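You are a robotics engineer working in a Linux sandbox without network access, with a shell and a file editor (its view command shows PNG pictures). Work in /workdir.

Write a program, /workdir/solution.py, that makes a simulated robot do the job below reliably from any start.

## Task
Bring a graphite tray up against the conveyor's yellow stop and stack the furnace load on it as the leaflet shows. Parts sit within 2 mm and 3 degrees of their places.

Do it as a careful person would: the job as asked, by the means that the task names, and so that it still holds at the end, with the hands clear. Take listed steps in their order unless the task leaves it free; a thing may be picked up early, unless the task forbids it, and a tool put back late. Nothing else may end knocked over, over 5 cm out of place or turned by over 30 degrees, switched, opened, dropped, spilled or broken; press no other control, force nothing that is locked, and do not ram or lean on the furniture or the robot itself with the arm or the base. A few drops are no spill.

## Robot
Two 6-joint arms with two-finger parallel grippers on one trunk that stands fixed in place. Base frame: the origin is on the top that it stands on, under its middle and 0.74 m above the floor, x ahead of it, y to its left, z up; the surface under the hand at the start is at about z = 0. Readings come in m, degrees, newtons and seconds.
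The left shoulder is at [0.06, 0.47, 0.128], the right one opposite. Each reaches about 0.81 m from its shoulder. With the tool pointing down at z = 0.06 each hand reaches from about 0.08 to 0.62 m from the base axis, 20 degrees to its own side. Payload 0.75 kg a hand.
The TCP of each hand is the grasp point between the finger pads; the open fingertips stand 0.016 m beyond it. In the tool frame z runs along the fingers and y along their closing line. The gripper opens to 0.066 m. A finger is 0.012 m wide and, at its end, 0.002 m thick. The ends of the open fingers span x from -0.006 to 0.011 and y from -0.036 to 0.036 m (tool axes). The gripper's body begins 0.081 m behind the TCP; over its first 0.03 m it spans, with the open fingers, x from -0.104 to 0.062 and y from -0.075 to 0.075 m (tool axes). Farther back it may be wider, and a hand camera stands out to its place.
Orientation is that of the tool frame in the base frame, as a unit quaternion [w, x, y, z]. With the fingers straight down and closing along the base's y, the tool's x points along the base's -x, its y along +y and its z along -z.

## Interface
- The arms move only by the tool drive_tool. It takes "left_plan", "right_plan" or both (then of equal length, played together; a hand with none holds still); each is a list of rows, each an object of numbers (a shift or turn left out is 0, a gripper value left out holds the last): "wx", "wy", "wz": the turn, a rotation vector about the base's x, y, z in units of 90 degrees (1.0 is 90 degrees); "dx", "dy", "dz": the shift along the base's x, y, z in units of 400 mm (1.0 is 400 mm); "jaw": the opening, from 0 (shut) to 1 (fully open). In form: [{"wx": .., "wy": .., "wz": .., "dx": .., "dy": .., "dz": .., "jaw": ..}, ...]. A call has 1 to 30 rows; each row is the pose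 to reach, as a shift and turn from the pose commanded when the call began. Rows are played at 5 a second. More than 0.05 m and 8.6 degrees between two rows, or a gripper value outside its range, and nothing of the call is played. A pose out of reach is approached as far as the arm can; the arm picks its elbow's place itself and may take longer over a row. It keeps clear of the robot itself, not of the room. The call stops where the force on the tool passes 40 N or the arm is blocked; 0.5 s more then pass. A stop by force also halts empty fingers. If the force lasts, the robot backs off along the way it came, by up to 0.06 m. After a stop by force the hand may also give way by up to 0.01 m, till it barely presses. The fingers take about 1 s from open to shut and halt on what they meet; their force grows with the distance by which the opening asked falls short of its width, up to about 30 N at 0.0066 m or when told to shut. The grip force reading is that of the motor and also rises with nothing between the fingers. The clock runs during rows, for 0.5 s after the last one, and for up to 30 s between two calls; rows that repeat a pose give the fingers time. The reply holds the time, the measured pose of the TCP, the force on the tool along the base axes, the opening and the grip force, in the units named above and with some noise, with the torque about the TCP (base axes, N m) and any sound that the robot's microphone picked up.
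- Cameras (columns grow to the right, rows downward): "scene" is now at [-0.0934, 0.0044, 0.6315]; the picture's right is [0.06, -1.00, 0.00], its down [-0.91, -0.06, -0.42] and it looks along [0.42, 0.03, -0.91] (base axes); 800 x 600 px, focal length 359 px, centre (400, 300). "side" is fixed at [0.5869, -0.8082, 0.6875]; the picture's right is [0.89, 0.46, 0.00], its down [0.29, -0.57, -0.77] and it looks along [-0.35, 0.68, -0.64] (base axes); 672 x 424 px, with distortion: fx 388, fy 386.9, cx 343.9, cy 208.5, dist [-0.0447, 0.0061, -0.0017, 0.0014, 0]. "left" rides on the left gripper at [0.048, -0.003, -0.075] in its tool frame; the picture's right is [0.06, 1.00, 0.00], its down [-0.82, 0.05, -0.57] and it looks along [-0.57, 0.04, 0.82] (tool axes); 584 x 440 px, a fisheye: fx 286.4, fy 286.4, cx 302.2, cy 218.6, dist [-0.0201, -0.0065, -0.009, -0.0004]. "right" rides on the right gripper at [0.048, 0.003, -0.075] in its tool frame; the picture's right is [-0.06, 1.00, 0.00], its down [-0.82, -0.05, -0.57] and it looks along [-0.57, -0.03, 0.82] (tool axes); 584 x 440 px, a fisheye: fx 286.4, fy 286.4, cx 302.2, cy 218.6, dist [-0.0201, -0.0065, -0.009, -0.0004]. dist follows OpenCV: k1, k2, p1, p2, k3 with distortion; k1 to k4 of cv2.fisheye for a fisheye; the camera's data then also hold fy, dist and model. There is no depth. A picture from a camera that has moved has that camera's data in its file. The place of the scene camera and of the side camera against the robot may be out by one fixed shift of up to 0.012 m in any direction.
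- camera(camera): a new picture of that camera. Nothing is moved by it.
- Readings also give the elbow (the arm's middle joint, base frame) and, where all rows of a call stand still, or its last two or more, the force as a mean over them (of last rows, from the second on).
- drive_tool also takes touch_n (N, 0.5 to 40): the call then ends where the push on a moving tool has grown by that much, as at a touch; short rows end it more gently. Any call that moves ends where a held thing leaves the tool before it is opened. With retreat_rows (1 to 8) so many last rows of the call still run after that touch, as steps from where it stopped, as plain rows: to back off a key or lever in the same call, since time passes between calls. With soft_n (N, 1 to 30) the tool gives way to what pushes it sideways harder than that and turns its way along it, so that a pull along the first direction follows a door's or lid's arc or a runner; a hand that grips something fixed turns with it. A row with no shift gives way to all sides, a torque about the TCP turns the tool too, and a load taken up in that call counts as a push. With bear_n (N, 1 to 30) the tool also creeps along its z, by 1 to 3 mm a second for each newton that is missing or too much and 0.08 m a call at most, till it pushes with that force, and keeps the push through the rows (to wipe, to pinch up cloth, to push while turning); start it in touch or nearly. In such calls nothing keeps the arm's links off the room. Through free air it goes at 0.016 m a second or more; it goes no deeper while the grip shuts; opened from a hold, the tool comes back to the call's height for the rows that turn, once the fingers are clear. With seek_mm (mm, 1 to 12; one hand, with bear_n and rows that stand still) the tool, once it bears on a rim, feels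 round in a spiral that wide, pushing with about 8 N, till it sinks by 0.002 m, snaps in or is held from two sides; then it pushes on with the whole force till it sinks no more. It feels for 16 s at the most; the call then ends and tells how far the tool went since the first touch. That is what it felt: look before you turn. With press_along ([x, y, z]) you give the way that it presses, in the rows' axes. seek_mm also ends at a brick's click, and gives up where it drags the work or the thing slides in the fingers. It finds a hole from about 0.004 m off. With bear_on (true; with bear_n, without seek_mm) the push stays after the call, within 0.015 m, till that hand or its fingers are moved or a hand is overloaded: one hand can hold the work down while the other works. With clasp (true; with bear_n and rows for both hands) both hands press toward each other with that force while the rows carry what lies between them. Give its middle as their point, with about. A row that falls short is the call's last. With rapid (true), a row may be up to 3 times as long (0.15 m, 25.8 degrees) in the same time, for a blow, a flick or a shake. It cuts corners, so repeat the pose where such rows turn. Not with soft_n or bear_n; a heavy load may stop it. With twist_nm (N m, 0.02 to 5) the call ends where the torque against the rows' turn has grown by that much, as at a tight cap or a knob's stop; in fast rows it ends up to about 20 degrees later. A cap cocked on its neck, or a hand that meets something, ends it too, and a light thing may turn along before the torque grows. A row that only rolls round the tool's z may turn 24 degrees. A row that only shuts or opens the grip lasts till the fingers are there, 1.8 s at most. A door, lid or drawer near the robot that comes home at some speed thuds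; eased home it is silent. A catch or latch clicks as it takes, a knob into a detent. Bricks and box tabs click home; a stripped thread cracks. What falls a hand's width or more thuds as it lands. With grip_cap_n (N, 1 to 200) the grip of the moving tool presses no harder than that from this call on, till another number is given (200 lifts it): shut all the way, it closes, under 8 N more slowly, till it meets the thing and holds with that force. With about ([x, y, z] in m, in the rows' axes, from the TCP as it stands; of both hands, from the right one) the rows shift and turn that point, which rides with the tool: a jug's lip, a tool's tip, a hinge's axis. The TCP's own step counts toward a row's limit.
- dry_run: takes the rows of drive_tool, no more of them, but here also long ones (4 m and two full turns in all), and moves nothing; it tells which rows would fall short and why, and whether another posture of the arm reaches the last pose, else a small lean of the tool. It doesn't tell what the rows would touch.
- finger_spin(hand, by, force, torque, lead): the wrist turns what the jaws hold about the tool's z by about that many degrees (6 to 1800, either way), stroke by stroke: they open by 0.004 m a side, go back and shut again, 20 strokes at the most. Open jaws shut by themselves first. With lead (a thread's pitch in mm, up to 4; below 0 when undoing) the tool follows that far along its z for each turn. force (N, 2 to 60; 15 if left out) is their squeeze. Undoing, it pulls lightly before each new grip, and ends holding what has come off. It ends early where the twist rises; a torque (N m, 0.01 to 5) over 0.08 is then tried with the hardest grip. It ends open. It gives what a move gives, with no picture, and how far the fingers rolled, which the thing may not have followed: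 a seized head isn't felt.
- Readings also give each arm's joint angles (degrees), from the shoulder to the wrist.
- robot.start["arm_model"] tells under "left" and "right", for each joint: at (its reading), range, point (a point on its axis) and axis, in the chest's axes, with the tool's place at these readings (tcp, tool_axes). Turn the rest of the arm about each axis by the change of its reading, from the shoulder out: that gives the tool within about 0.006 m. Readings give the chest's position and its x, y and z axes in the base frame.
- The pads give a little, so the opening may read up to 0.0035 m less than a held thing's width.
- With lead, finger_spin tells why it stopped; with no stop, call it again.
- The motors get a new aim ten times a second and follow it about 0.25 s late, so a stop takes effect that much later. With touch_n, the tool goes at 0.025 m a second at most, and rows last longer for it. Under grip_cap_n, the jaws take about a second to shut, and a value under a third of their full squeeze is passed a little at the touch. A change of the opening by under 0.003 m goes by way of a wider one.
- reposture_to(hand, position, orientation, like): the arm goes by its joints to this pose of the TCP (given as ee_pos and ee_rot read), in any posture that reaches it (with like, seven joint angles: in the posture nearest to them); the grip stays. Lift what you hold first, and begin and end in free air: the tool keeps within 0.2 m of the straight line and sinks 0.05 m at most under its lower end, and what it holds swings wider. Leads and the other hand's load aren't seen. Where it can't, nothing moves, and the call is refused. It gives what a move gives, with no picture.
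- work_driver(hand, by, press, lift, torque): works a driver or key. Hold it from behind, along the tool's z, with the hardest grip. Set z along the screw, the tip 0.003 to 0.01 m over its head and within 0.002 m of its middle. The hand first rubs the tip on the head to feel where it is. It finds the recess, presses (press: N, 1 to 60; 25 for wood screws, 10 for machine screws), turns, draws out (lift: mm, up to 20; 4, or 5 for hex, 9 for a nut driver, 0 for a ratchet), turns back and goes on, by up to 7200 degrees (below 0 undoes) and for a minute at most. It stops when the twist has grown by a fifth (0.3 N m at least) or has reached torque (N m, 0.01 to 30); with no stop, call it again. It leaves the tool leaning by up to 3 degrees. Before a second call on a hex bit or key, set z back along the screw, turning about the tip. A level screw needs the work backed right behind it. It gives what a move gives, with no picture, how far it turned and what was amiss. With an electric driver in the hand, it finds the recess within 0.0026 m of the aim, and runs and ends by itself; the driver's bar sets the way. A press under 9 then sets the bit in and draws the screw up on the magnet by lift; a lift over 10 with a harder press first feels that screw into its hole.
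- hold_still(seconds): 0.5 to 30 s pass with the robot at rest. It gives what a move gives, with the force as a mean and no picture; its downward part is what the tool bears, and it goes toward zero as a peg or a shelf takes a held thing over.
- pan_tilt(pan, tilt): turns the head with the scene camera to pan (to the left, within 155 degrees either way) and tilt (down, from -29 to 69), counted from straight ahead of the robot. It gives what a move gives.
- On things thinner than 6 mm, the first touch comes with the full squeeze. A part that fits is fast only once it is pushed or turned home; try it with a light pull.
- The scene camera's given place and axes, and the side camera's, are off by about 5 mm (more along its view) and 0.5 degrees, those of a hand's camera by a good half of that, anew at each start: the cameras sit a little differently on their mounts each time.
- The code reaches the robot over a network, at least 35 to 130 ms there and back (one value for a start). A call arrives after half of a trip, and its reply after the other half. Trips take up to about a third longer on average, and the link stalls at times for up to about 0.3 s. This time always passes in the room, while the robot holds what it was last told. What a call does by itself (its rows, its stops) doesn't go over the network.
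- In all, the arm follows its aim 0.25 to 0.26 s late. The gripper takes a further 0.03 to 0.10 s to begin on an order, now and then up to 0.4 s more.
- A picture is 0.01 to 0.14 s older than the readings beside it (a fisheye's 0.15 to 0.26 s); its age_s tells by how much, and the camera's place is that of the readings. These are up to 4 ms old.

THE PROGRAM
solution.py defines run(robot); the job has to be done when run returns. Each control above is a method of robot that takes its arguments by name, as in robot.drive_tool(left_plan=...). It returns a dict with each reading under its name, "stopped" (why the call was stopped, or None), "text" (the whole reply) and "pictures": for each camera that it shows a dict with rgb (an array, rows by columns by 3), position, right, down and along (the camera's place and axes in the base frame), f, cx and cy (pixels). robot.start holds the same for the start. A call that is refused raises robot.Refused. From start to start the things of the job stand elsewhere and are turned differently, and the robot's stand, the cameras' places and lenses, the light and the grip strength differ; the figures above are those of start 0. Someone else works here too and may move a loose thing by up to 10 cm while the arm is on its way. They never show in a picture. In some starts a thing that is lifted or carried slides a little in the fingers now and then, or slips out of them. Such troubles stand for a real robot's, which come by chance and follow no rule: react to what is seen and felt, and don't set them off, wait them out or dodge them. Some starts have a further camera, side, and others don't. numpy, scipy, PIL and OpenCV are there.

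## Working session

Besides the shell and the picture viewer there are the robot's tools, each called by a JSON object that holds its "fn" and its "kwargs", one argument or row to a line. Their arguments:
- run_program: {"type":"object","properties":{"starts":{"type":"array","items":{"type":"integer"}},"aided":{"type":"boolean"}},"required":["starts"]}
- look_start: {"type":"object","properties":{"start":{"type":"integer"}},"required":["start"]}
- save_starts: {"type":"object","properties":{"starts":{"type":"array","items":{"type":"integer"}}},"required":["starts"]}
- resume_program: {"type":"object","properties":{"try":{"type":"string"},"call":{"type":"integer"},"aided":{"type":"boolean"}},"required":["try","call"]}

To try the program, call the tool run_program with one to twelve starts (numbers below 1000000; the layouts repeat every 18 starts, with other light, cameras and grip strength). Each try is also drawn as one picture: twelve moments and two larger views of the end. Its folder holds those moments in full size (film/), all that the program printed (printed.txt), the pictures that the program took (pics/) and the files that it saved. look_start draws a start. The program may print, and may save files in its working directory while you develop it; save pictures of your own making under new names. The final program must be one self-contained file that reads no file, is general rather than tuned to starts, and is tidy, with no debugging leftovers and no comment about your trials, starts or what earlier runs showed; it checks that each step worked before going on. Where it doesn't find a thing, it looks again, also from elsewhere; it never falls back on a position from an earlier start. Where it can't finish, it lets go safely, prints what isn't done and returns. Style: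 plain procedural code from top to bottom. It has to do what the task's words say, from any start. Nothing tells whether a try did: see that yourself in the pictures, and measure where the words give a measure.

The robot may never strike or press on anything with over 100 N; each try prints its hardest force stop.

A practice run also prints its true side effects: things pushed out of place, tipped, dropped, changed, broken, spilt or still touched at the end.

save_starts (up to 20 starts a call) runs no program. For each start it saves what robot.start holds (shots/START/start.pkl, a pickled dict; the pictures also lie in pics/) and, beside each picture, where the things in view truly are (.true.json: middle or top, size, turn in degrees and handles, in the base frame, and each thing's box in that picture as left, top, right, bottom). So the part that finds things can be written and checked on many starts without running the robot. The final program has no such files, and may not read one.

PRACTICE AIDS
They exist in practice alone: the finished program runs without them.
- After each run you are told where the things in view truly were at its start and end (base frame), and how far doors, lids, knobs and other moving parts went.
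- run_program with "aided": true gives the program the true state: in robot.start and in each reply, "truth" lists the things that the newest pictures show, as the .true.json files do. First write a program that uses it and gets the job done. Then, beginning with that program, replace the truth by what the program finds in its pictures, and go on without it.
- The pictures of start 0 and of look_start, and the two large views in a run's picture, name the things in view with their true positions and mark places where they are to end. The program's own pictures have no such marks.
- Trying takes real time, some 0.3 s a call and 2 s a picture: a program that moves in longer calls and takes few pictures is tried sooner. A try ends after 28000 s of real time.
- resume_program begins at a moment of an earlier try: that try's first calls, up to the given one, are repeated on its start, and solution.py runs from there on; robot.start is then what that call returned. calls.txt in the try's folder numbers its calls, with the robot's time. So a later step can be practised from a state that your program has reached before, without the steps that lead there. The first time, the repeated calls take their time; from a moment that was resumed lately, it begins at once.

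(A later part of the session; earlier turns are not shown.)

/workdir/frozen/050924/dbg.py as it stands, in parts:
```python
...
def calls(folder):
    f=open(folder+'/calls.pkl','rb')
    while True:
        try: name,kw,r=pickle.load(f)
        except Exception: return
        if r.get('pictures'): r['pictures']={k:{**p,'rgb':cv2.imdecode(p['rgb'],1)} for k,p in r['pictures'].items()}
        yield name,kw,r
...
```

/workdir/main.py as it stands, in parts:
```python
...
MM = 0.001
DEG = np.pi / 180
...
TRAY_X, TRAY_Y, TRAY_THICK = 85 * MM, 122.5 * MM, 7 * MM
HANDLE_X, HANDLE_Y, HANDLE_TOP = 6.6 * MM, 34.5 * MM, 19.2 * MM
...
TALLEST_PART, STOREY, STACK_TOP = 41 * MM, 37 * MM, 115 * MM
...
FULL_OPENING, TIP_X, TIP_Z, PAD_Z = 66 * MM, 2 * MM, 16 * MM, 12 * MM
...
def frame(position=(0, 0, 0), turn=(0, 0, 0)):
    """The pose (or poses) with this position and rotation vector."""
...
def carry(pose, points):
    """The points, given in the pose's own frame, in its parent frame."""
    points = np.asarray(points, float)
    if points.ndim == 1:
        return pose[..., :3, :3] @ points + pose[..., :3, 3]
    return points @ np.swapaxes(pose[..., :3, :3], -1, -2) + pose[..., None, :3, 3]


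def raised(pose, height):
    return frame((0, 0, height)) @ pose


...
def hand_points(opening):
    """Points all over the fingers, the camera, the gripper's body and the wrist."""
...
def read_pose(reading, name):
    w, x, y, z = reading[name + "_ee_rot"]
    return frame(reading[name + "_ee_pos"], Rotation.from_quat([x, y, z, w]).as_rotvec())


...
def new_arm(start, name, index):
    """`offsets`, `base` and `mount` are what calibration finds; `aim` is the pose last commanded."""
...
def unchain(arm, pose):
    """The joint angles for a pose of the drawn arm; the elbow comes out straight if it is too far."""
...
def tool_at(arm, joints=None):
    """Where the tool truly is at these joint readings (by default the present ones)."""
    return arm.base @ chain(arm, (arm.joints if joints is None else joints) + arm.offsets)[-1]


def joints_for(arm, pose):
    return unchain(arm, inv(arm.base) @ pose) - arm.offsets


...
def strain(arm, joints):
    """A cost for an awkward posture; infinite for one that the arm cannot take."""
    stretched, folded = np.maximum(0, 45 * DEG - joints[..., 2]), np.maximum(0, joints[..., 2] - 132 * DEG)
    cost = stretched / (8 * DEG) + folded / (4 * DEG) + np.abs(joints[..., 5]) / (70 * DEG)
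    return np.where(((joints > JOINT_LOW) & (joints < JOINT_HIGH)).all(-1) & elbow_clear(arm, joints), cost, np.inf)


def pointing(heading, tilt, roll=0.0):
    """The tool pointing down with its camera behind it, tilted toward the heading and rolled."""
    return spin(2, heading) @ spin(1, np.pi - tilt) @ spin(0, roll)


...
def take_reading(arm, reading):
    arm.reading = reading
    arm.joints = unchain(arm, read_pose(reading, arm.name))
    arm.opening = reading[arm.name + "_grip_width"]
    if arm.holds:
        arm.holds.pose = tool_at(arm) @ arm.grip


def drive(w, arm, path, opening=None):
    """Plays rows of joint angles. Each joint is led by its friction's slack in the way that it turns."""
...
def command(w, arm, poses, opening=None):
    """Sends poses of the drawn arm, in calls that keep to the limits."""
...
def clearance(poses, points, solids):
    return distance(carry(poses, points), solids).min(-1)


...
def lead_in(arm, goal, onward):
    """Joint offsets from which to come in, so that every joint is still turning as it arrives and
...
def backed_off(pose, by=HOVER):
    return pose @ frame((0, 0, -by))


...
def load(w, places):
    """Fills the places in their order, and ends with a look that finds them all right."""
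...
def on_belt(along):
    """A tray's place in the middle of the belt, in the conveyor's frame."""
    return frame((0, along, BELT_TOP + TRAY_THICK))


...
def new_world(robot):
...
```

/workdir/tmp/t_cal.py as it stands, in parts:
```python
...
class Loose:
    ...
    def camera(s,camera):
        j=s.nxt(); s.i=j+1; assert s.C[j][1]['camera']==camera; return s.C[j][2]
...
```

```bash
cd /workdir; awk '{printf "%s:%s%s ", $1, $2, substr($4,1,1)} NR%14==0{print ""} NR>200{exit}' runs/019_start1006/calls.txt; ls runs/019_start1006/pics | head -80 | tr '\n' ' '; ls runs | grep 020; grep -n "PUSH\|SIGHT\|TRAY SET\|Setback\|SQUARE" runs/020_start1006/log.txt | head -60 | cut -c1-220
```

```text
1:0.9r 2:3.1d 3:3.9r 4:6.1d 5:6.2c 6:6.4c 7:11.6d 8:11.6c 9:14.5d 10:14.6c 11:17.6d 12:17.7c 13:21.1d 14:21.2c 
15:25.6d 16:25.7c 17:30.1d 18:30.2c 19:34.0d 20:34.0c 21:41.1d 22:45.1d 23:45.1c 24:48.6d 25:48.7c 26:53.7d 27:53.8c 28:57.5d 
29:57.6c 30:65.3d 31:65.3c 32:70.9d 33:71.0c 34:75.3d 35:75.4c 36:80.9d 37:81.0c 38:88.1d 39:88.2c 40:95.9d 41:96.0c 42:100.7d 
43:100.8c 44:108.8d 45:108.9c 46:115.7d 47:119.2d 48:119.2c 49:127.7d 50:128.9d 51:128.9c 52:134.8d 53:138.0d 54:138.0c 55:143.6d 56:143.7c 
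57:147.9d 58:150.7d 59:150.8c 60:158.4d 61:159.4d 62:159.5c 63:166.0d 64:166.1c 65:170.4d 66:173.6d 67:173.7c 68:178.9d 69:179.0c 70:185.3d 
71:189.8d 72:189.9c 73:196.8d 74:196.8c 75:200.9d 76:203.2d 77:203.2c 78:209.8d 79:209.9c 80:217.7d 81:224.3d 82:225.3d 83:225.4c 84:235.0d 
85:239.6d 86:239.6c 87:244.7d 88:244.8c 89:248.5d 90:248.6c 91:254.1d 92:259.1d 93:259.2c 94:264.2d 95:264.3c 96:265.8d 97:268.6d 98:271.4d 
99:273.9d 100:275.1d 101:275.1c 102:276.6d 103:278.8d 104:281.0d 105:284.6d 106:286.4d 107:286.4c 108:289.5d 109:292.3d 110:295.1d 111:297.1d 112:297.9d 
113:299.1d 114:302.1d 115:302.1c 116:302.6c 117:308.5d 118:310.3d 119:310.3c 120:315.5d 121:318.3d 122:320.7d 123:322.1d 124:322.1c 125:324.3d 126:324.3c 
127:326.1d 128:326.2c 129:327.7d 130:327.8c 131:329.3d 132:329.4c 133:331.1d 134:334.1d 135:334.2c 136:341.6d 137:348.2d 138:348.3c 139:350.5d 140:353.3d 
141:356.1d 142:356.2c 143:358.9d 144:360.1d 145:363.1d 146:363.2c 147:368.1d 148:368.2c 149:371.3d 150:374.1d 151:376.9d 152:379.7d 153:381.7d 154:381.8c 
155:382.8d 156:383.8d 157:386.8d 158:386.9c 159:393.2d 160:393.3c 161:395.8d 162:398.6d 163:401.4d 164:401.4c 165:404.0d 166:405.0d 167:408.0d 168:408.1c 
169:412.2d 170:412.4c 171:415.5d 172:418.3d 173:421.1d 174:423.1d 175:423.1c 176:424.3d 177:425.3d 178:428.3d 179:428.3c 180:434.0d 181:434.1c 182:436.1d 
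183:438.9d 184:439.0c 185:441.7d 186:442.9d 187:444.1d 188:447.1d 189:447.1c 190:451.3d 191:451.3c 192:454.4d 193:456.2d 194:456.3c 195:457.4d 196:458.3d 
197:461.3d 198:461.4c 199:466.9d 200:467.0c 201:468.7d 000_left.json 000_left.png 000_right.json 000_right.png 000_scene.json 000_scene.png 000_side.json 000_side.png 006_scene.json 006_scene.png 007_scene.json 007_scene.png 010_left.json 010_left.png 012_left.json 012_left.png 015_left.json 015_left.png 017_left.json 017_left.png 020_left.json 020_left.png 022_left.json 022_left.png 025_left.json 025_left.png 029_right.json 029_right.png 032_right.json 032_right.png 035_right.json 035_right.png 037_right.json 037_right.png 040_right.json 040_right.png 043_right.json 043_right.png 045_right.json 045_right.png 048_right.json 048_right.png 051_right.json 051_right.png 054_right.json 054_right.png 056_right.json 056_right.png 059_right.json 059_right.png 063_left.json 063_left.png 067_left.json 067_left.png 071_right.json 071_right.png 074_right.json 074_right.png 077_left.json 077_left.png 081_left.json 081_left.png 083_left.json 083_left.png 087_right.json 087_right.png 089_right.json 089_right.png 093_left.json 093_left.png 096_left.json 096_left.png 099_right.json 099_right.png 102_right.json 102_right.png 107_left.json 107_left.png 111_left.json 111_left.png 020_start1004
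020_start1006
020_start1008
020_start1009
157:[142 369s] TRAY SET [ -1.12 129.49  52.73] [ 0.08  0.13 -0.16] ([299, -13, 60], 0, -90.0)
158:[142 369s] SQUARE_UP
162:[145 377s] SIGHT [-0.92  7.78 -0.28] [ 0.1   0.14 -0.34] tool [339.45 469.21 221.8 ] F [5.7, -1.4, 3.1] ([299, -13, 60], 0, -90.0)
163:[145 377s] PUSH [ 0 -1  0]
169:[150 389s] SIGHT [-0.96  7.45 -0.31] [ 0.1   0.13 -0.34] tool [305.05  31.9   73.72] F [-4.0, 8.6, -1.0] ([299, -14, 60], 0, -90.0)
171:[152 391s] SIGHT [-0.8   2.09 -0.35] [ 0.09  0.13 -0.3 ] tool [306.69  26.65  73.26] F [-4.5, 7.5, -0.6] ([299, -19, 60], 0, -90.0)
173:[154 393s] SIGHT [-0.87  0.73 -0.37] [ 0.08  0.13 -0.27] tool [307.36  25.5   73.23] F [-3.5, 7.9, 0.2] ([299, -20, 60], 0, -90.0)
175:[156 395s] SIGHT [-1.31  0.23 -0.37] [0.08 0.13 0.  ] tool [308.93  24.77  72.96] F [-4.1, 12.4, 1.1] ([299, -21, 60], 0, -90.0)
177:[158 396s] SIGHT [-1.3   0.21 -0.37] [0.08 0.13 0.02] tool [311.05  24.76  72.85] F [-5.5, 13.1, 1.2] ([299, -21, 60], 0, -90.0)
179:[160 398s] SIGHT [-1.33  0.25 -0.38] [0.08 0.14 0.01] tool [312.34  24.04  73.35] F [-5.8, 17.1, 3.3] ([299, -21, 60], 0, -90.0)
181:[163 403s] SIGHT [-1.26  0.24 -0.39] [0.07 0.13 0.01] tool [313.49  46.45 109.44] F [0.3, -0.7, -3.1] ([299, -21, 60], 0, -90.0)
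182:[163 403s] PUSH [1. 0. 0.]
188:[168 414s] SIGHT [-1.25  0.3  -0.36] [ 0.08  0.14 -0.  ] tool [288.44 -20.02  74.12] F [-2.4, 8.3, -1.2] ([299, -21, 60], 0, -90.0)
190:[170 416s] SIGHT [-1.16  0.3  -0.37] [ 0.08  0.14 -0.06] tool [288.46 -20.21  74.11] F [-2.5, 4.3, 0.4] ([299, -21, 60], 0, -90.0)
192:[172 418s] SIGHT [-1.19  0.31 -0.37] [ 0.08  0.14 -0.03] tool [288.46 -20.41  74.53] F [-2.7, 4.9, 0.7] ([299, -21, 60], 0, -90.0)
194:[174 419s] SIGHT [-1.2   0.3  -0.37] [ 0.08  0.14 -0.02] tool [288.47 -20.5   74.42] F [-3.1, 5.0, -0.3] ([299, -21, 60], 0, -90.0)
196:[176 421s] SIGHT [-1.18  0.33 -0.38] [ 0.08  0.14 -0.04] tool [288.47 -20.7   74.33] F [-2.9, 6.9, 0.0] ([299, -21, 60], 0, -90.0)
198:[178 422s] SIGHT [-1.14  0.32 -0.38] [ 0.08  0.14 -0.06] tool [288.45 -20.81  74.23] F [-3.7, 6.2, -0.3] ([299, -21, 60], 0, -90.0)
200:[180 424s] SIGHT [-0.1   0.32 -0.39] [ 0.08  0.14 -0.08] tool [289.88 -21.9   74.74] F [-5.6, 8.6, -0.4] ([300, -21, 60], 0, -90.0)
202:[183 429s] SIGHT [ 0.28  0.25 -0.41] [0.07 0.14 0.01] tool [266.29 -24.45 114.8 ] F [0.1, -0.6, -3.3] ([300, -21, 60], 0, -90.0)
462:[419 884s] SQUARE_UP
465:[422 893s] SIGHT [ 0.15 -0.09 -0.11] [ 0.1   0.18 -0.33] tool [338.3  471.76 222.42] F [4.7, 0.2, 1.7] ([300, -21, 60], 0, -90.0)
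480:[437 928s] SIGHT [ 2.13  1.87 27.62] [0.33 0.17 0.43] tool [305.8  -19.76 138.88] F [-6.8, 13.0, -8.1] ([301, -20, 124], 0, -90.0)
483:[439 930s] SIGHT [ 0.3  -2.25 20.53] [-0.1  -0.02 -0.29] tool [304.67 -23.09 131.86] F [4.0, -7.5, -2.0] ([300, -23, 117], 0, -91.0)
487:[447 949s] SIGHT [ 0.22 -0.35  1.73] [0.5  0.32 0.45] tool [304.47 -21.32 112.01] F [-0.7, 1.0, 4.6] ([300, -21, 98], 0, -90.0)
490:[452 955s] TRAY SET [  0.14 122.13  91.82] [0.82 0.22 0.17] ([300, -22, 98], 0, -90.0)
653:[602 1260s] SIGHT [-0.08 -1.04  1.89] [0.71 0.23 0.21] tool [337.74 471.19 223.32] F [5.8, -0.1, 1.5] ([300, -22, 98], 0, -90.0)
```

```bash
cd /workdir; python3 - <<'E'
import glob,os
L=[l.split() for l in open('runs/019_start1006/calls.txt')]
pics={int(os.path.basename(f)[:3]):os.path.basename(f)[4] for f in glob.glob('runs/019_start1006/pics/*.png')}
ks=sorted(k for k in pics if k>0)
out=[];t0=0;j=0
for l in L:
    t=float(l[1])
    if l[3]=='camera': out.append(f'[{l[0]}{pics[ks[j]].upper()}]'); j+=1
    else: out.append(('r' if l[3][0]=='r' else '')+f'{t-t0:.1f}')
    t0=t
print(' '.join(out[200:]))
E
```

```text
1.7 2.8 [203R] 2.8 1.1 3.0 [207R] 5.0 [209R] 3.2 2.7 1.8 [213R] 1.1 1.0 2.9 [217R] 5.0 [219R] 1.8 2.8 [222R] 2.6 1.2 1.0 3.0 [227R] 4.3 [229R] 3.2 2.8 1.8 [233R] 1.1 1.0 3.0 [237R] 4.9 [239R] 2.0 2.8 2.7 [243R] 2.8 1.2 1.2 3.0 [248R] 5.3 [250R] 3.1 2.7 2.8 2.8 1.9 [256R] 1.1 0.9 3.0 [260R] 2.6 [262R] 2.4 [264R] 2.3 [266R] 2.5 [268R] 5.2 [270R] 2.0 2.8 2.8 [274R] 2.9 1.1 3.1 [278R] 5.3 [280R] 3.1 2.8 2.8 1.8 [285R] 1.7 1.0 3.0 [289R] 8.0 [291R] 2.2 2.7 [294R] 2.9 1.2 3.0 [298R] 7.1 1.0 [301R] 3.1 2.8 2.8 2.8 2.8 2.8 1.7 [309R] 1.1 1.4 3.1 [313R] 8.0 [315R] 2.4 2.8 2.8 [319R] 2.9 1.2 1.2 3.0 [324R] 4.7 [326R] 3.1 2.8 2.8 2.8 2.8 2.0 [333R] 1.2 1.1 3.0 [337R] 3.4 [339R]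 2.3 2.8 2.8 [343R] 2.8 1.2 1.2 3.0 [348R] 5.0 [350R] 3.2 2.8 2.7 2.8 2.0 [356R] 1.2 1.4 3.0 [360R] 3.1 [362R] 2.4 [364R] 2.4 [366R] 2.5 [368R] 3.3 [370R] 3.6 [372R] 8.2 1.2 [375R] 2.3 [377R] 5.4 [379L] 1.7 2.8 2.4 1.2 [384L] 1.7 2.1 4.1 6.6 4.6 [390R] 2.0 [392R] 2.0 2.2 6.6 4.6 3.6 [398R] 3.3 2.8 2.8 2.0 0.8 1.2 3.0 [406R] [407L] r1.3 4.8 6.7 1.0 [412R] 2.3 [414R] 2.1 [416R] 2.4 [418R] 3.3 [420R] 3.6 [422R] 7.9 1.2 [425R] 2.3 [427R] 5.1 [429L] 1.6 2.9 2.4 1.2 [434L] 1.5 2.2 4.0 6.7 4.5 [440R] 2.0 [442R] 3.2 2.8 2.8 2.8 2.8 2.2 [449R] 1.2 1.2 3.1 [453R] [454L] 8.4 4.7 [457L] 2.0 2.8 [460L] 3.0 1.1 1.2 3.1 [465L] 5.3 [467L] 3.2 2.8 2.8 2.8 2.7 2.8 2.0 [475L] 1.2 0.9 3.0 [479L] 7.1 3.4 [482R] 1.7 2.8 2.9 [486R] 3.0 1.2 1.0 3.0 [491R] 5.0 [493R] 3.0 2.8 2.8 2.0 [498R] 1.8 0.9 3.0 [502R] 7.3 [504R] 2.2 2.8 2.8 [508R] 2.9 1.0 3.0 [512R] 5.0 [514R] 3.2 2.8 1.8 [518R] 1.1 1.0 3.0 [522R] 5.8 [524R] 1.8 3.0 2.8 [528R] 2.9 1.2 1.0 3.0 [533R] 4.3 [535R] 3.1 2.8 2.8 2.7 1.9 [541R] 1.3 1.1 3.0 [545R] 6.6 [547R] 2.2 2.8 [550R] 2.9 1.2 1.0 3.0 [555R] 5.2 [557R] 3.1 2.8 2.8 2.8 2.8 2.0 [564R] 1.2 1.0 3.0 [568R] 7.5 [570R] 2.8 2.8 2.8 [574R] 2.7 1.2 1.1 3.2 [579R] 6.5 [581R] 3.1 2.0 [584R] 1.1 1.0 3.1 [588R] 2.6 [590R] 2.1 [592R] 2.6 [594R] 2.7 [596R] 3.4 [598R] 3.0 [600R] 7.0 1.2 [603R] 1.8 5.0
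```

```bash
cd /workdir; python3 - <<'E'
import glob,os,cv2,json,numpy as np
L=[l.split() for l in open('runs/019_start1006/calls.txt')]
fs=sorted(f for f in glob.glob('runs/019_start1006/pics/*.png') if int(os.path.basename(f)[:3])>0)
cams=[l for l in L if l[3]=='camera']
m={int(c[0]):f for c,f in zip(cams,fs)}
ims=[]
for k in (384,390,392,398,440,442):
    print(k,m[k]); im=cv2.imread(m[k]); cv2.putText(im,str(k),(10,30),0,1,(0,0,255),2); ims.append(im)
cv2.imwrite('tmp/v.png',np.vstack([np.hstack(ims[:3]),np.hstack(ims[3:])]))
E
grep -n "STACK_TRAY" -A32 runs/020_start1006/log.txt | cut -c1-230 | grep -v photo
```

```text
384 runs/019_start1006/pics/431_left.png
390 runs/019_start1006/pics/437_right.png
392 runs/019_start1006/pics/439_right.png
398 runs/019_start1006/pics/446_right.png
440 runs/019_start1006/pics/489_right.png
442 runs/019_start1006/pics/491_right.png
466:[422 893s] STACK_TRAY
467-[423 895s] travel right [ 305.34 -206.65  155.  ] q [ 28. -90. 115.  48.  54.  95.] miss [ 0.6  -0.35 -0.25 -0.42 -0.34  0.56]
469-[425 900s] travel left [305.56 346.89 124.89] q [-26. -90. 111.  -1.  72.  61.] miss [ 0.34  0.04 -0.43 -0.3   0.11  0.55]
471-[428 905s] settle 1 miss [0.58 0.48 0.77] bias [-0.06 -0.72 -0.62 -0.02  0.22  0.13]
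472-[429 907s]   descent goal q [-26.4 -86.3 116.9  -0.8  61.9  60.6] miss [ 0.15  0.1  -0.38 -0.07  0.34  0.18] [ 1.22 -0.    1.23] bias [-0.06 -0.72 -0.62 -0.02  0.22  0.13] F [-0.3, 0.2, 3.4] 
473-[430 908s] descend miss [1.01 0.18 0.7 ] [ 0.13  0.24 -0.  ] tilt 0
475-[432 910s] CLOSED tray 13.7 grip [ 0.84  0.   21.69] [ 0. -0. -1.]
476-[433 912s] guided [-1.42  0.07 -1.43] [ 0.32  0.56 -0.12] bias [ 0.05 -0.97 -0.58 -0.05 -0.03  0.16]
477-[434 916s] guided [-1.38  0.41 -1.11] [ 0.17  0.08 -0.05] bias [ 0.15 -0.9  -0.8  -0.13  0.02  0.25]
478-[436 928s] guided [ 0.16  0.64 -4.77] [0.33 0.56 0.04] bias [ 0.02 -1.15 -0.98  0.12  0.07  0.2 ]
480-[437 928s] SIGHT [ 2.13  1.87 27.62] [0.33 0.17 0.43] tool [305.8  -19.76 138.88] F [-6.8, 13.0, -8.1] ([301, -20, 124], 0, -90.0)
481-[438 930s] guided [ 1.13 -1.56  0.6 ] [-0.07 -0.09 -0.25] bias [ 0.01 -1.67  0.07  0.08 -0.39  0.01]
483-[439 930s] SIGHT [ 0.3  -2.25 20.53] [-0.1  -0.02 -0.29] tool [304.67 -23.09 131.86] F [4.0, -7.5, -2.0] ([300, -23, 117], 0, -91.0)
484-[445 947s] settle 6 miss [0.35 0.57 3.09] bias [-0.01 -1.77 -0.65  0.05  0.02  0.  ]
485-[446 949s] LOWERED tray [ 0.18 -0.46  0.7 ] lean [-0.16  0.47] tool 0 F [-0.7, 1.0, 4.6]
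487-[447 949s] SIGHT [ 0.22 -0.35  1.73] [0.5  0.32 0.45] tool [304.47 -21.32 112.01] F [-0.7, 1.0, 4.6] ([300, -21, 98], 0, -90.0)
490-[452 955s] TRAY SET [  0.14 122.13  91.82] [0.82 0.22 0.17] ([300, -22, 98], 0, -90.0)
491-[452 955s] PICK left bush(115,-120,10 lean 0 to -118) ([109, -122, 11], 0, -87.0)
492-[453 963s] travel right [ 339.9 -470.   220. ] q [ -2. -94.  96.   1.  88.   1.] miss [-0.14 -0.27 -0.3   0.18  0.23 -0.21]
493-[454 968s] travel left [ 114.82 -105.56   73.84] q [-83. -40.  50.  -3.  68.   4.] miss [-0.28  1.19 -0.68 -0.07  0.58  0.17]
495-[455 968s] parts 16 bbbbbb
496-[456 972s] travel left [ 110.3  -105.59   74.57] q [-85. -40.  50.   2.  68. -14.] miss [ 0.07 -0.13  0.17 -0.03 -0.2  -0.01]
498-[457 972s] parts 16 bbbbbb
```

View /workdir/tmp/v.png

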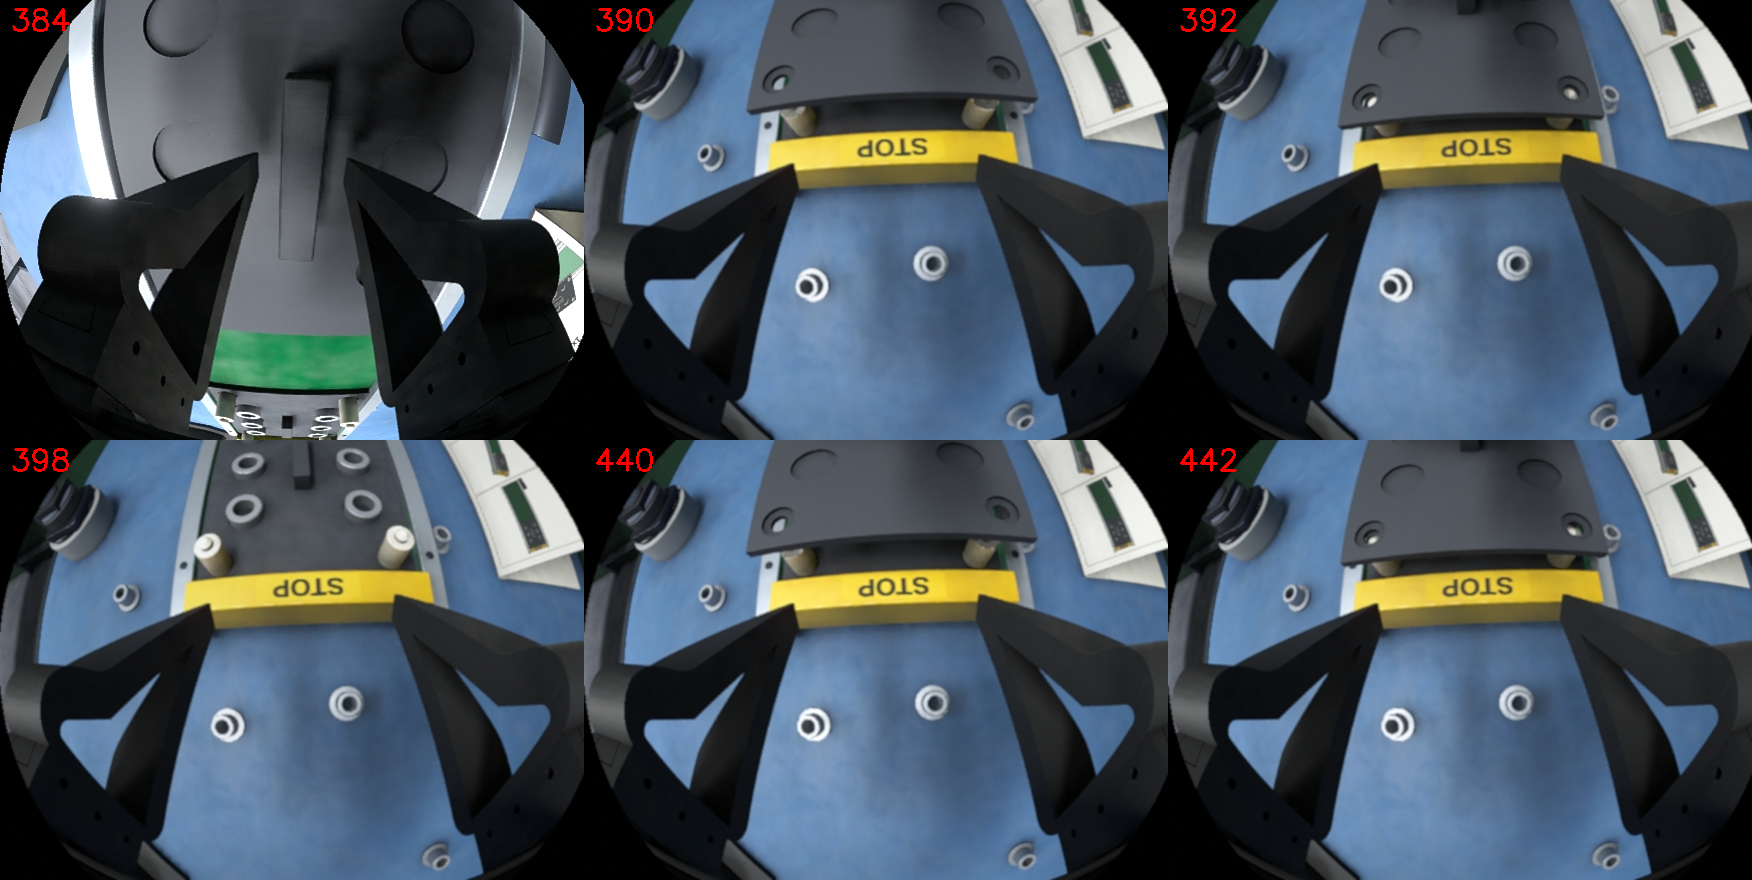

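```bash
cd /workdir; cat > solution.py <<'E'
def run(robot):
    s=robot.start
    print(s['text'][:900])
    r=robot.camera(camera='right')
    print([(t['name'][:10],t['centre'],t['tilt'],t['yaw']) for t in r.get('truth',[]) if 'tray' in t['name']])
E
sed -n 388,398p runs/019_start1006/calls.txt
```

```text
388 833.9 s drive_tool
389 838.5 s drive_tool
390 838.6 s camera
391 840.6 s drive_tool
392 840.7 s camera
393 842.7 s drive_tool
394 844.9 s drive_tool
395 851.5 s drive_tool
396 856.1 s drive_tool
397 859.7 s drive_tool
398 859.8 s camera
```

{"fn": "resume_program", "kwargs": {
  "try": "019_start1006",
  "call": 393,
  "aided": true
}}

```text
start 1006: the program ran to its end; ended at 843 s after 1 calls; force stops 0; side effects: ch tray1 is still touched; picture: runs/022_start1006/film.png
truly, at the start (base frame, m): pocketed graphite tray middle [0.3, 0.065, 0.06], turned -89.0 degrees; pocketed graphite tray middle [0.3, 0.348, 0.06], turned -91.0 degrees; thick iron ring middle [0.257, -0.312, 0.007], turned 30.0 degrees; flanged iron bush middle [0.109, -0.122, 0.011], turned -87.0 degrees; thick iron ring middle [0.13, -0.3, 0.007], turned -17.0 degrees; flanged iron bush middle [0.421, -0.401, 0.011], turned -13.0 degrees; thick iron ring middle [0.208, -0.405, 0.007], turned -103.0 degrees; flanged iron bush middle [0.287, -0.454, 0.011], turned 63.0 degrees; thick iron ring middle [0.161, -0.202, 0.007], turned -84.0 degrees; flanged iron bush middle [0.226, -0.25, 0.011], turned 9.0 degrees; thick iron ring middle [0.359, -0.315, 0.007], turned -13.0 degrees; flanged iron bush middle [0.329, -0.234, 0.011], turned -156.0 degrees; thick iron ring middle [0.291, -0.394, 0.007], turned -162.0 degrees; flanged iron bush middle [0.436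, -0.077, 0.011], turned 167.0 degrees; ceramic post middle [0.47, -0.182, 0.02], turned 72.0 degrees; ceramic post middle [0.405, -0.252, 0.02], turned -176.0 degrees
truly, at the end (base frame, m): pocketed graphite tray middle [0.299, -0.021, 0.06], turned -90.0 degrees; pocketed graphite tray middle [0.3, -0.022, 0.1], turned -90.0 degrees; thick iron ring middle [0.347, -0.022, 0.057], turned 45.0 degrees; flanged iron bush middle [0.109, -0.122, 0.011], turned -87.0 degrees; flanged iron bush middle [0.421, -0.401, 0.011], turned -13.0 degrees; thick iron ring middle [0.252, -0.022, 0.057], turned -67.0 degrees; flanged iron bush middle [0.287, -0.454, 0.011], turned 63.0 degrees; flanged iron bush middle [0.226, -0.25, 0.011], turned 9.0 degrees; thick iron ring middle [0.348, 0.037, 0.057], turned 16.0 degrees; flanged iron bush middle [0.329, -0.234, 0.011], turned -156.0 degrees; thick iron ring middle [0.252, -0.079, 0.057], turned -110.0 degrees; flanged iron bush middle [0.436, -0.077, 0.011], turned 167.0 degrees; ceramic post middle [0.232, -0.124, 0.07], turned 102.0 degrees; ceramic post middle [0.365, 0.083, 0.071], turned -146.0 degrees; ceramic post middle [0.234, 0.084, 0.07], turned 31.0 degrees; ceramic post middle [0.364, -0.125, 0.07], turned -62.0 degrees
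t: 842.9
left_ee_pos: [0.3043, -0.0144, 0.1192]
left_ee_rot: [-0.025, 0.689, 0.724, -0.001]
left_ft_force: [4.4, -8.4, -4.3]
left_moment: [0.0, -0.03, -0.02]
left_grip_width: 0.0137
left_finger_force: 23.9
left_joint angles: [62.9, 44.4, 0.0, 42.2, 1.1, 96.1, -24.2]
left_elbow: [0.1739, 0.2432, 0.3012]
right_ee_pos: [0.2979, -0.21, 0.1587]
right_ee_rot: [-0.262, 0.673, 0.646, 0.246]
right_ft_force: [0.7, 0.1, -0.4]
right_moment: [0.02, -0.01, 0.02]
right_grip_width: 0.0661
right_finger_force: 0.0
right_joint angles: [27.7, -11.5, 0.0, 126.6, 47.8, 53.7, 94.5]
right_elbow: [0.0593, -0.4699, 0.4343]
left joints allow a turn about the tool's z of: [150.0, -200.0]
chest position: [-0.0001, -0.0, 0.128]
chest axes: [[1.0, 0.0, -0.0001], [0.0, 1.0, 0.0], [0.0001, 0.0, 1.0]]
[('pocketed g', [0.299, -0.021, 0.06], 0, -90.0), ('pocketed g', [0.3, -0.022, 0.1], 1, -90.0)]
```

```bash
cd /workdir; cat > solution.py <<'E'
import sys,pickle,numpy as np
sys.path.insert(0,'/workdir')
import main as M
from itertools import product
def run(robot):
    s=robot.start
    st=pickle.load(open('/workdir/shots/0/start.pkl','rb'))
    arm=M.new_arm(st,'left',0); M.take_reading(arm,s); arm.aim=M.read_pose(s,'left')
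    w=M.Record(robot=robot)
    print(s['left_ee_pos'],s['left_ft_force'],np.degrees(arm.joints).round(1),[(t['centre'],t['tilt']) for t in s.get('truth',[]) if 'tray' in t['name']])
    here=M.tool_at(arm)
    M.command(w,arm,[M.raised(arm.aim,0.02),M.raised(arm.aim,0.04)])
    goal=M.unchain(arm,arm.aim)
    lead,_=M.lead_in(arm,goal,(0,0,0)); print('lead',np.degrees(lead).round(2))
    for sh in (1,0.5):
        P=M.tool_at(arm,goal+sh*lead)@M.inv(M.tool_at(arm,goal))
        c=M.tool_at(arm,goal)[:3,3]+np.array([(x,y,-0.03) for x in (-.066,.066) for y in (-.104,.104)])
        print('corner moves',((M.carry(P,c)-c)*1000).round(1).tolist())
    shares = np.array([1, 1, 0.7, 0.45, 0.27, 0.14, 0.06, 0.02, 0, 0])[:, None]
    for scale in (1,1,1,1.5,2,-1):
        try:
            M.drive(w,arm,np.vstack([goal,goal+shares*lead*scale])); print(scale,'ok',arm.reading['left_ft_force'],arm.reading['left_ee_pos'])
        except M.Setback as e: print(scale,e); M.command(w,arm,[M.raised(arm.aim,0.02)]); goal=M.unchain(arm,arm.aim)
E
```

```text
(no output)
```

{"fn": "resume_program", "kwargs": {
  "try": "019_start1006",
  "call": 392,
  "aided": true
}}

```text
start 1006: the program crashed; ended at 841 s after 1 calls; force stops 0; side effects: ch tray1 is still touched; picture: runs/023_start1006/film.png
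truly, at the start (base frame, m): pocketed graphite tray middle [0.3, 0.065, 0.06], turned -89.0 degrees; pocketed graphite tray middle [0.3, 0.348, 0.06], turned -91.0 degrees; thick iron ring middle [0.257, -0.312, 0.007], turned 30.0 degrees; flanged iron bush middle [0.109, -0.122, 0.011], turned -87.0 degrees; thick iron ring middle [0.13, -0.3, 0.007], turned -17.0 degrees; flanged iron bush middle [0.421, -0.401, 0.011], turned -13.0 degrees; thick iron ring middle [0.208, -0.405, 0.007], turned -103.0 degrees; flanged iron bush middle [0.287, -0.454, 0.011], turned 63.0 degrees; thick iron ring middle [0.161, -0.202, 0.007], turned -84.0 degrees; flanged iron bush middle [0.226, -0.25, 0.011], turned 9.0 degrees; thick iron ring middle [0.359, -0.315, 0.007], turned -13.0 degrees; flanged iron bush middle [0.329, -0.234, 0.011], turned -156.0 degrees; thick iron ring middle [0.291, -0.394, 0.007], turned -162.0 degrees; flanged iron bush middle [0.436, -0.077, 0.011], turned 167.0 degrees; ceramic post middle [0.47, -0.182, 0.02], turned 72.0 degrees; ceramic post middle [0.405, -0.252, 0.02], turned -176.0 degrees
truly, at the end (base frame, m): pocketed graphite tray middle [0.299, -0.021, 0.06], turned -90.0 degrees; pocketed graphite tray middle [0.299, -0.025, 0.161], turned -90.0 degrees; thick iron ring middle [0.347, -0.022, 0.057], turned 45.0 degrees; flanged iron bush middle [0.109, -0.122, 0.011], turned -87.0 degrees; thick iron ring middle [0.348, -0.079, 0.057], turned -32.0 degrees; flanged iron bush middle [0.421, -0.401, 0.011], turned -13.0 degrees; thick iron ring middle [0.252, -0.022, 0.057], turned -67.0 degrees; flanged iron bush middle [0.287, -0.454, 0.011], turned 63.0 degrees; flanged iron bush middle [0.226, -0.25, 0.011], turned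 9.0 degrees; thick iron ring middle [0.348, 0.037, 0.057], turned 16.0 degrees; flanged iron bush middle [0.329, -0.234, 0.011], turned -156.0 degrees; thick iron ring middle [0.252, -0.079, 0.057], turned -110.0 degrees; flanged iron bush middle [0.436, -0.077, 0.011], turned 167.0 degrees; ceramic post middle [0.233, -0.124, 0.07], turned 102.0 degrees; ceramic post middle [0.364, 0.083, 0.07], turned -146.0 degrees; ceramic post middle [0.233, 0.084, 0.07], turned 31.0 degrees
[0.3027, -0.0159, 0.126] [8.0, -16.2, -2.8] [-63.2 -31.7  24.8  -0.8 101.2  24. ] [([0.299, -0.021, 0.06], 0), ([0.298, -0.023, 0.107], 1)]
Traceback (most recent call last):
  File "solution.py", line 12, in run
    M.command(w,arm,[M.raised(arm.aim,0.02),M.raised(arm.aim,0.04)])
    ~~~~~~~~~^^^^^^^^^^^^^^^^^^^^^^^^^^^^^^^^^^^^^^^^^^^^^^^^^^^^^^^
  File "/workdir/main.py", line 497, in command
    raise Setback(f"the {arm.name} arm was stopped ({trouble})")
main.Setback: the left arm was stopped (out of reach)
```

```bash
cd /workdir; cat > tmp/reach2.py <<'E'
import pickle, numpy as np, sys
sys.path.insert(0,'/workdir')
import main as M
from main import *
start=pickle.load(open('shots/0/start.pkl','rb'))
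class R: pass
r=R(); r.start=start
w=M.new_world(r); left=w.arms[0]; right=w.arms[1]
print(left.links)
np.set_printoptions(suppress=True,linewidth=200)
for dy in (-0.05,0,0.05):
    w.conveyor=frame((0.3,0.0295-TRAY_Y+dy,0))
    print('conveyor dy',dy)
    for tilt in (0,5,10,15,20):
        grip=raised(pointing(-90*DEG,tilt*DEG),10*MM)@frame((-TIP_X,0,-PAD_Z))
        out=[]
        for along,h in ((TRAY_Y,STOREY+32*MM),(TRAY_Y,STOREY),(0.49,0),(0.49,0.07)):
            P=raised(w.conveyor@on_belt(along),h)@grip
            q=joints_for(left,P); out.append(f"{np.degrees(q).round().astype(int)} {float(strain(left,q)):.1f} wall {clearance(P,hand_points(FULL_OPENING),w.fixtures)*1e3:.0f}")
        print('  tilt',tilt,*out,sep=' | ')
    for way in ((1,0,0),(-1,0,0),(0,-1,0)):
        way=np.array(way); tray=w.conveyor@on_belt(TRAY_Y+0.004)
        contact = carry(tray, -way * (HANDLE_X + 6 * MM, HANDLE_Y + 6 * MM, 0) + (0, 0, 9 * MM))
        pose = frame(contact) @ pointing(np.arctan2(way[1], way[0]), 20 * DEG) @ frame((2.4 * MM, 0, -TIP_Z))
        for arm in w.arms:
          print('  push',way,arm.name,[(np.degrees(joints_for(arm,p)).round().astype(int),round(float(strain(arm,joints_for(arm,p))),1)) for p in (pose,backed_off(pose))].__repr__().replace('array',''))
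E
python3 tmp/reach2.py; grep -h "PUSH" runs/01[5-8]*/log.txt runs/020*/log.txt | sed 's/.*PUSH//' | sort | uniq -c; grep -l "PUSH \[-1" runs/01[0-8]*/log.txt
```

```text
(0, np.float64(0.3058420834352264), np.float64(0.3000736076365264), 0, np.float64(0.19972894131797722), 0)
conveyor dy -0.05
  tilt | 0 | [-64 -35  27   0  98  26] 2.6 wall 170 | [-64 -36  35   0  91  26] 1.6 wall 170 | [-28 -87 119   0  58  62] 0.9 wall 89 | [-28 -93 110   0  73  62] 0.9 wall 89
  tilt | 5 | [-63 -41  38  -2  89  27] 1.3 wall 170 | [-63 -41  44  -2  82  27] 0.5 wall 170 | [-24 -88 121  -6  56  69] 1.0 wall 83 | [-24 -95 112  -5  71  68] 1.0 wall 86
  tilt | 10 | [-62 -45  46  -5  80  28] 0.4 wall 170 | [-62 -45  51  -5  75  29] 0.4 wall 170 | [-20 -89 122 -12  54  76] 1.1 wall 80 | [-20 -96 113 -10  69  73] 1.0 wall 82
  tilt | 15 | [-61 -49  53  -7  73  30] 0.4 wall 170 | [-61 -48  58  -8  67  31] 0.4 wall 170 | [-16 -90 124 -18  54  84] 1.2 wall 80 | [-16 -97 115 -16  68  79] 1.1 wall 80
  tilt | 20 | [-60 -52  60 -11  65  33] 0.5 wall 170 | [-60 -51  64 -11  60  34] 0.5 wall 170 | [-12 -90 125 -25  53  92] 1.3 wall 80 | [-12 -97 116 -21  68  85] 1.2 wall 80
  push [1 0 0] left [(([-73, -44,  59,  20,  70, -79]), 1.1), (([-75, -47,  55,  20,  77, -78]), 1.1)]
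  push [1 0 0] right [(([ 72, -50,  70, -21,  66,  79]), 1.1), (([ 74, -54,  66, -20,  73,  79]), 1.1)]
  push [-1  0  0] left [(([-56, -19,  12, -17, 108, 120]), inf), (([-55, -17,   0, -18, 118, 118]), inf)]
  push [-1  0  0] right [(([  54,  -31,   36,   16,   97, -126]), 2.9), (([  53,  -26,   17,   17,  111, -123]), inf)]
  push [ 0 -1  0] left [(([-57, -57,  81, -14,  50,  40]), 0.6), (([-56, -63,  80, -13,  57,  40]), 0.6)]
  push [ 0 -1  0] right [(([ 67, -12,   0,  -9, 121, 154]), inf), (([ 68, -16,   0,  -9, 124, 154]), inf)]
conveyor dy 0
  tilt | 0 | [-62 -48  51   0  88  28] 0.4 wall 170 | [-62 -48  56   0  82  28] 0.4 wall 170 | [-17 -91 123   0  58  73] 1.0 wall 80 | [-17 -97 114   0  73  73] 1.0 wall 80
  tilt | 5 | [-60 -52  57  -2  81  30] 0.4 wall 170 | [-60 -51  62  -3  75  30] 0.4 wall 170 | [-13 -91 124  -6  57  80] 1.1 wall 80 | [-13 -98 114  -5  72  78] 1.1 wall 80
  tilt | 10 | [-59 -55  63  -5  74  32] 0.5 wall 170 | [-59 -54  67  -5  69  32] 0.5 wall 170 | [ -9 -92 124 -12  56  87] 1.2 wall 80 | [ -9 -98 115 -10  72  84] 1.2 wall 80
  tilt | 15 | [-58 -58  68  -8  68  34] 0.5 wall 170 | [-58 -57  72  -9  62  35] 0.5 wall 170 | [ -5 -92 125 -18  57  95] 1.4 wall 76 | [ -5 -98 116 -16  71  90] 1.3 wall 76
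  tilt | 20 | [-57 -61  73 -12  61  37] 0.5 wall 170 | [-57 -59  77 -13  56  39] 0.6 wall 170 | [ -1 -91 126 -24  57 103] 1.5 wall 57 | [ -1 -98 117 -21  72  96] 1.4 wall 57
  push [1 0 0] left [(([-71, -53,  75,  21,  63, -80]), 1.1), (([-73, -57,  71,  20,  71, -79]), 1.1)]
  push [1 0 0] right [(([ 73, -41,  53, -20,  73,  78]), 1.1), (([ 75, -43,  49, -20,  80,  78]), 1.1)]
  push [-1  0  0] left [(([-53, -35,  43, -16,  94, 127]), 2.0), (([-52, -33,  29, -16, 106, 126]), 3.8)]
  push [-1  0  0] right [(([  57,  -13,    0,   18,  113, -118]), inf), (([  56,  -17,    0,   18,  117, -118]), inf)]
  push [ 0 -1  0] left [(([-53, -64,  92, -16,  47,  46]), 0.7), (([-52, -70,  90, -15,  55,  46]), 0.7)]
  push [ 0 -1  0] right [(([ 69, -12,   0,  -8, 120, 156]), inf), (([ 69, -15,   0,  -8, 124, 156]), inf)]
conveyor dy 0.05
  tilt | 0 | [-59 -58  66   0  82  31] 0.4 wall 170 | [-59 -57  70   0  76  31] 0.4 wall 170 | [ -6 -93 124   0  58  84] 1.2 wall 76 | [ -6 -99 115   0  73  84] 1.2 wall 76
  tilt | 5 | [-57 -61  71  -3  76  33] 0.5 wall 170 | [-57 -59  75  -3  70  34] 0.5 wall 170 | [ -2 -93 125  -6  58  92] 1.3 wall 65 | [ -2 -99 116  -5  73  90] 1.3 wall 65
  tilt | 10 | [-56 -64  75  -6  70  36] 0.5 wall 170 | [-56 -62  80  -6  64  36] 0.5 wall 170 | [  3 -92 125 -12  58  99] 1.4 wall 47 | [  3 -99 116 -10  74  96] 1.4 wall 47
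  tilt | 15 | [-55 -66  80 -10  64  39] 0.6 wall 173 | [-55 -65  84 -10  59  40] 0.6 wall 170 | [  7 -92 125 -17  60 106] 1.5 wall 26 | [  7 -98 116 -15  74 102] 1.5 wall 26
  tilt | 20 | [-53 -69  84 -14  59  42] 0.6 wall 177 | [-53 -67  88 -15  53  44] 0.6 wall 170 | [ 11 -90 125 -23  61 113] 1.6 wall 7 | [ 11 -97 116 -20  76 107] 1.5 wall 7
  push [1 0 0] left [(([-69, -61,  88,  22,  58, -79]), 1.1), (([-71, -66,  85,  21,  66, -78]), 1.1)]
  push [1 0 0] right [(([ 75, -26,  27, -19,  85,  76]), 3.4), (([ 76, -27,  18, -19,  94,  74]), 4.4)]
  push [-1  0  0] left [(([-50, -45,  60, -15,  88, 133]), 1.9), (([-48, -44,  50, -15,  98, 132]), 1.9)]
  push [-1  0  0] right [(([  59,  -12,    0,   18,  111, -115]), inf), (([  58,  -16,    0,   19,  115, -115]), inf)]
  push [ 0 -1  0] left [(([-48, -70, 101, -18,  46,  53]), 0.8), (([-47, -77,  99, -17,  54,  52]), 0.7)]
  push [ 0 -1  0] right [(([ 70, -11,   0,  -8, 120, 158]), inf), (([ 71, -14,   0,  -8, 123, 158]), inf)]
     32  [ 0 -1  0]
      1  [-1.  0.  0.]
      3  [1. 0. 0.]
runs/011_start1/log.txt
runs/012_start36/log.txt
runs/012_start40/log.txt
runs/012_start43/log.txt
runs/016_start38/log.txt
```

```bash
cd /workdir; python3 - <<'E'
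import sys,numpy as np; sys.path.insert(0,'/workdir')
import dbg
np.set_printoptions(suppress=True,precision=1,linewidth=200)
for run,c in (('runs/020_start1008',507),('runs/018_start54',531),('runs/015_start36',500)):
  print(run)
  for i,(n,k,r) in enumerate(dbg.calls(run)):
    if c-3<=i<=c+3 and n!='camera':
        rows=k.get('right_plan')
        if rows: print(i,len(rows),'shift',np.array([rows[-1][a] for a in ('dx','dy','dz')])*400,'pos',np.array(r['right_ee_pos'])*1e3,r['t'],[l[:170] for l in r['text'].split('\n') if 'reach' in l])
        else: print(i,n,np.array(r['right_ee_pos'])*1e3)
    if i>c+3: break
E
```

```text
runs/020_start1008
504 1 shift [0. 0. 0.] pos [ 129.4 -345.7   82.5] 1016.9 []
505 11 shift [ -3.4  -2.8 -18.9] pos [ 126.1 -348.    65.8] 1019.7 []
507 9 shift [  0.8  -4.6 -33.9] pos [ 125.8 -351.1   46.3] 1022.2 ["right hand out of reach, approached as far as the arm can: row 6 (row 6: the arm would meet the robot's body; short by 0.004 m and 0.0 degrees)"]
508 12 shift [ 0.5  9.5 70.5] pos [ 125.2 -342.9  110.8] 1025.2 []
509 5 shift [ -0.2  -4.3 -22.3] pos [ 126.9 -344.8   94. ] 1027.5 []
runs/018_start54
528 1 shift [0. 0. 0.] pos [ 130.2 -344.    81.3] 1104.1 []
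529 11 shift [ -3.1  -1.7 -19.2] pos [ 126.7 -345.8   64. ] 1106.9 []
531 9 shift [ -0.7  -6.7 -32.9] pos [ 126.  -350.8   36. ] 1110.1 ["right hand out of reach, approached as far as the arm can: row 9 (row 9: the arm would meet the robot's body; short by 0.005 m and 0.0 degrees)"]
532 4 shift [-2.5 -3.4 -5.5] pos [ 125.9 -350.9   35.9] 1111.1 ["right hand out of reach, approached as far as the arm can: row 2 (row 2: the arm would meet the robot's body; short by 0.004 m and 2.0 degrees)"]
533 1 shift [0. 0. 0.] pos [ 125.8 -351.    35.8] 1112.1 []
534 12 shift [ 5.8 16.9 65.2] pos [ 128.5 -337.9   94.8] 1115.2 []
runs/015_start36
497 1 shift [0. 0. 0.] pos [ 130.8 -344.6   82.6] 991.2 []
498 11 shift [ -3.4  -1.4 -19.9] pos [ 127.1 -345.6   64.6] 994.0 []
500 9 shift [ -0.8  -6.8 -32.7] pos [ 126.1 -350.8   35.9] 996.6 ["right hand out of reach, approached as far as the arm can: row 9 (row 9: the arm would meet the robot's body; short by 0.004 m and 0.0 degrees)"]
501 4 shift [-2.3 -3.1 -5.2] pos [ 126.  -351.    35.8] 997.5 ["right hand out of reach, approached as far as the arm can: row 2 (row 2: the arm would meet the robot's body; short by 0.004 m and 2.0 degrees)"]
502 1 shift [0. 0. 0.] pos [ 125.8 -351.1   35.4] 998.5 []
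503 12 shift [ 5.7 17.1 63.6] pos [ 129.6 -337.7   93.6] 1001.4 []
```

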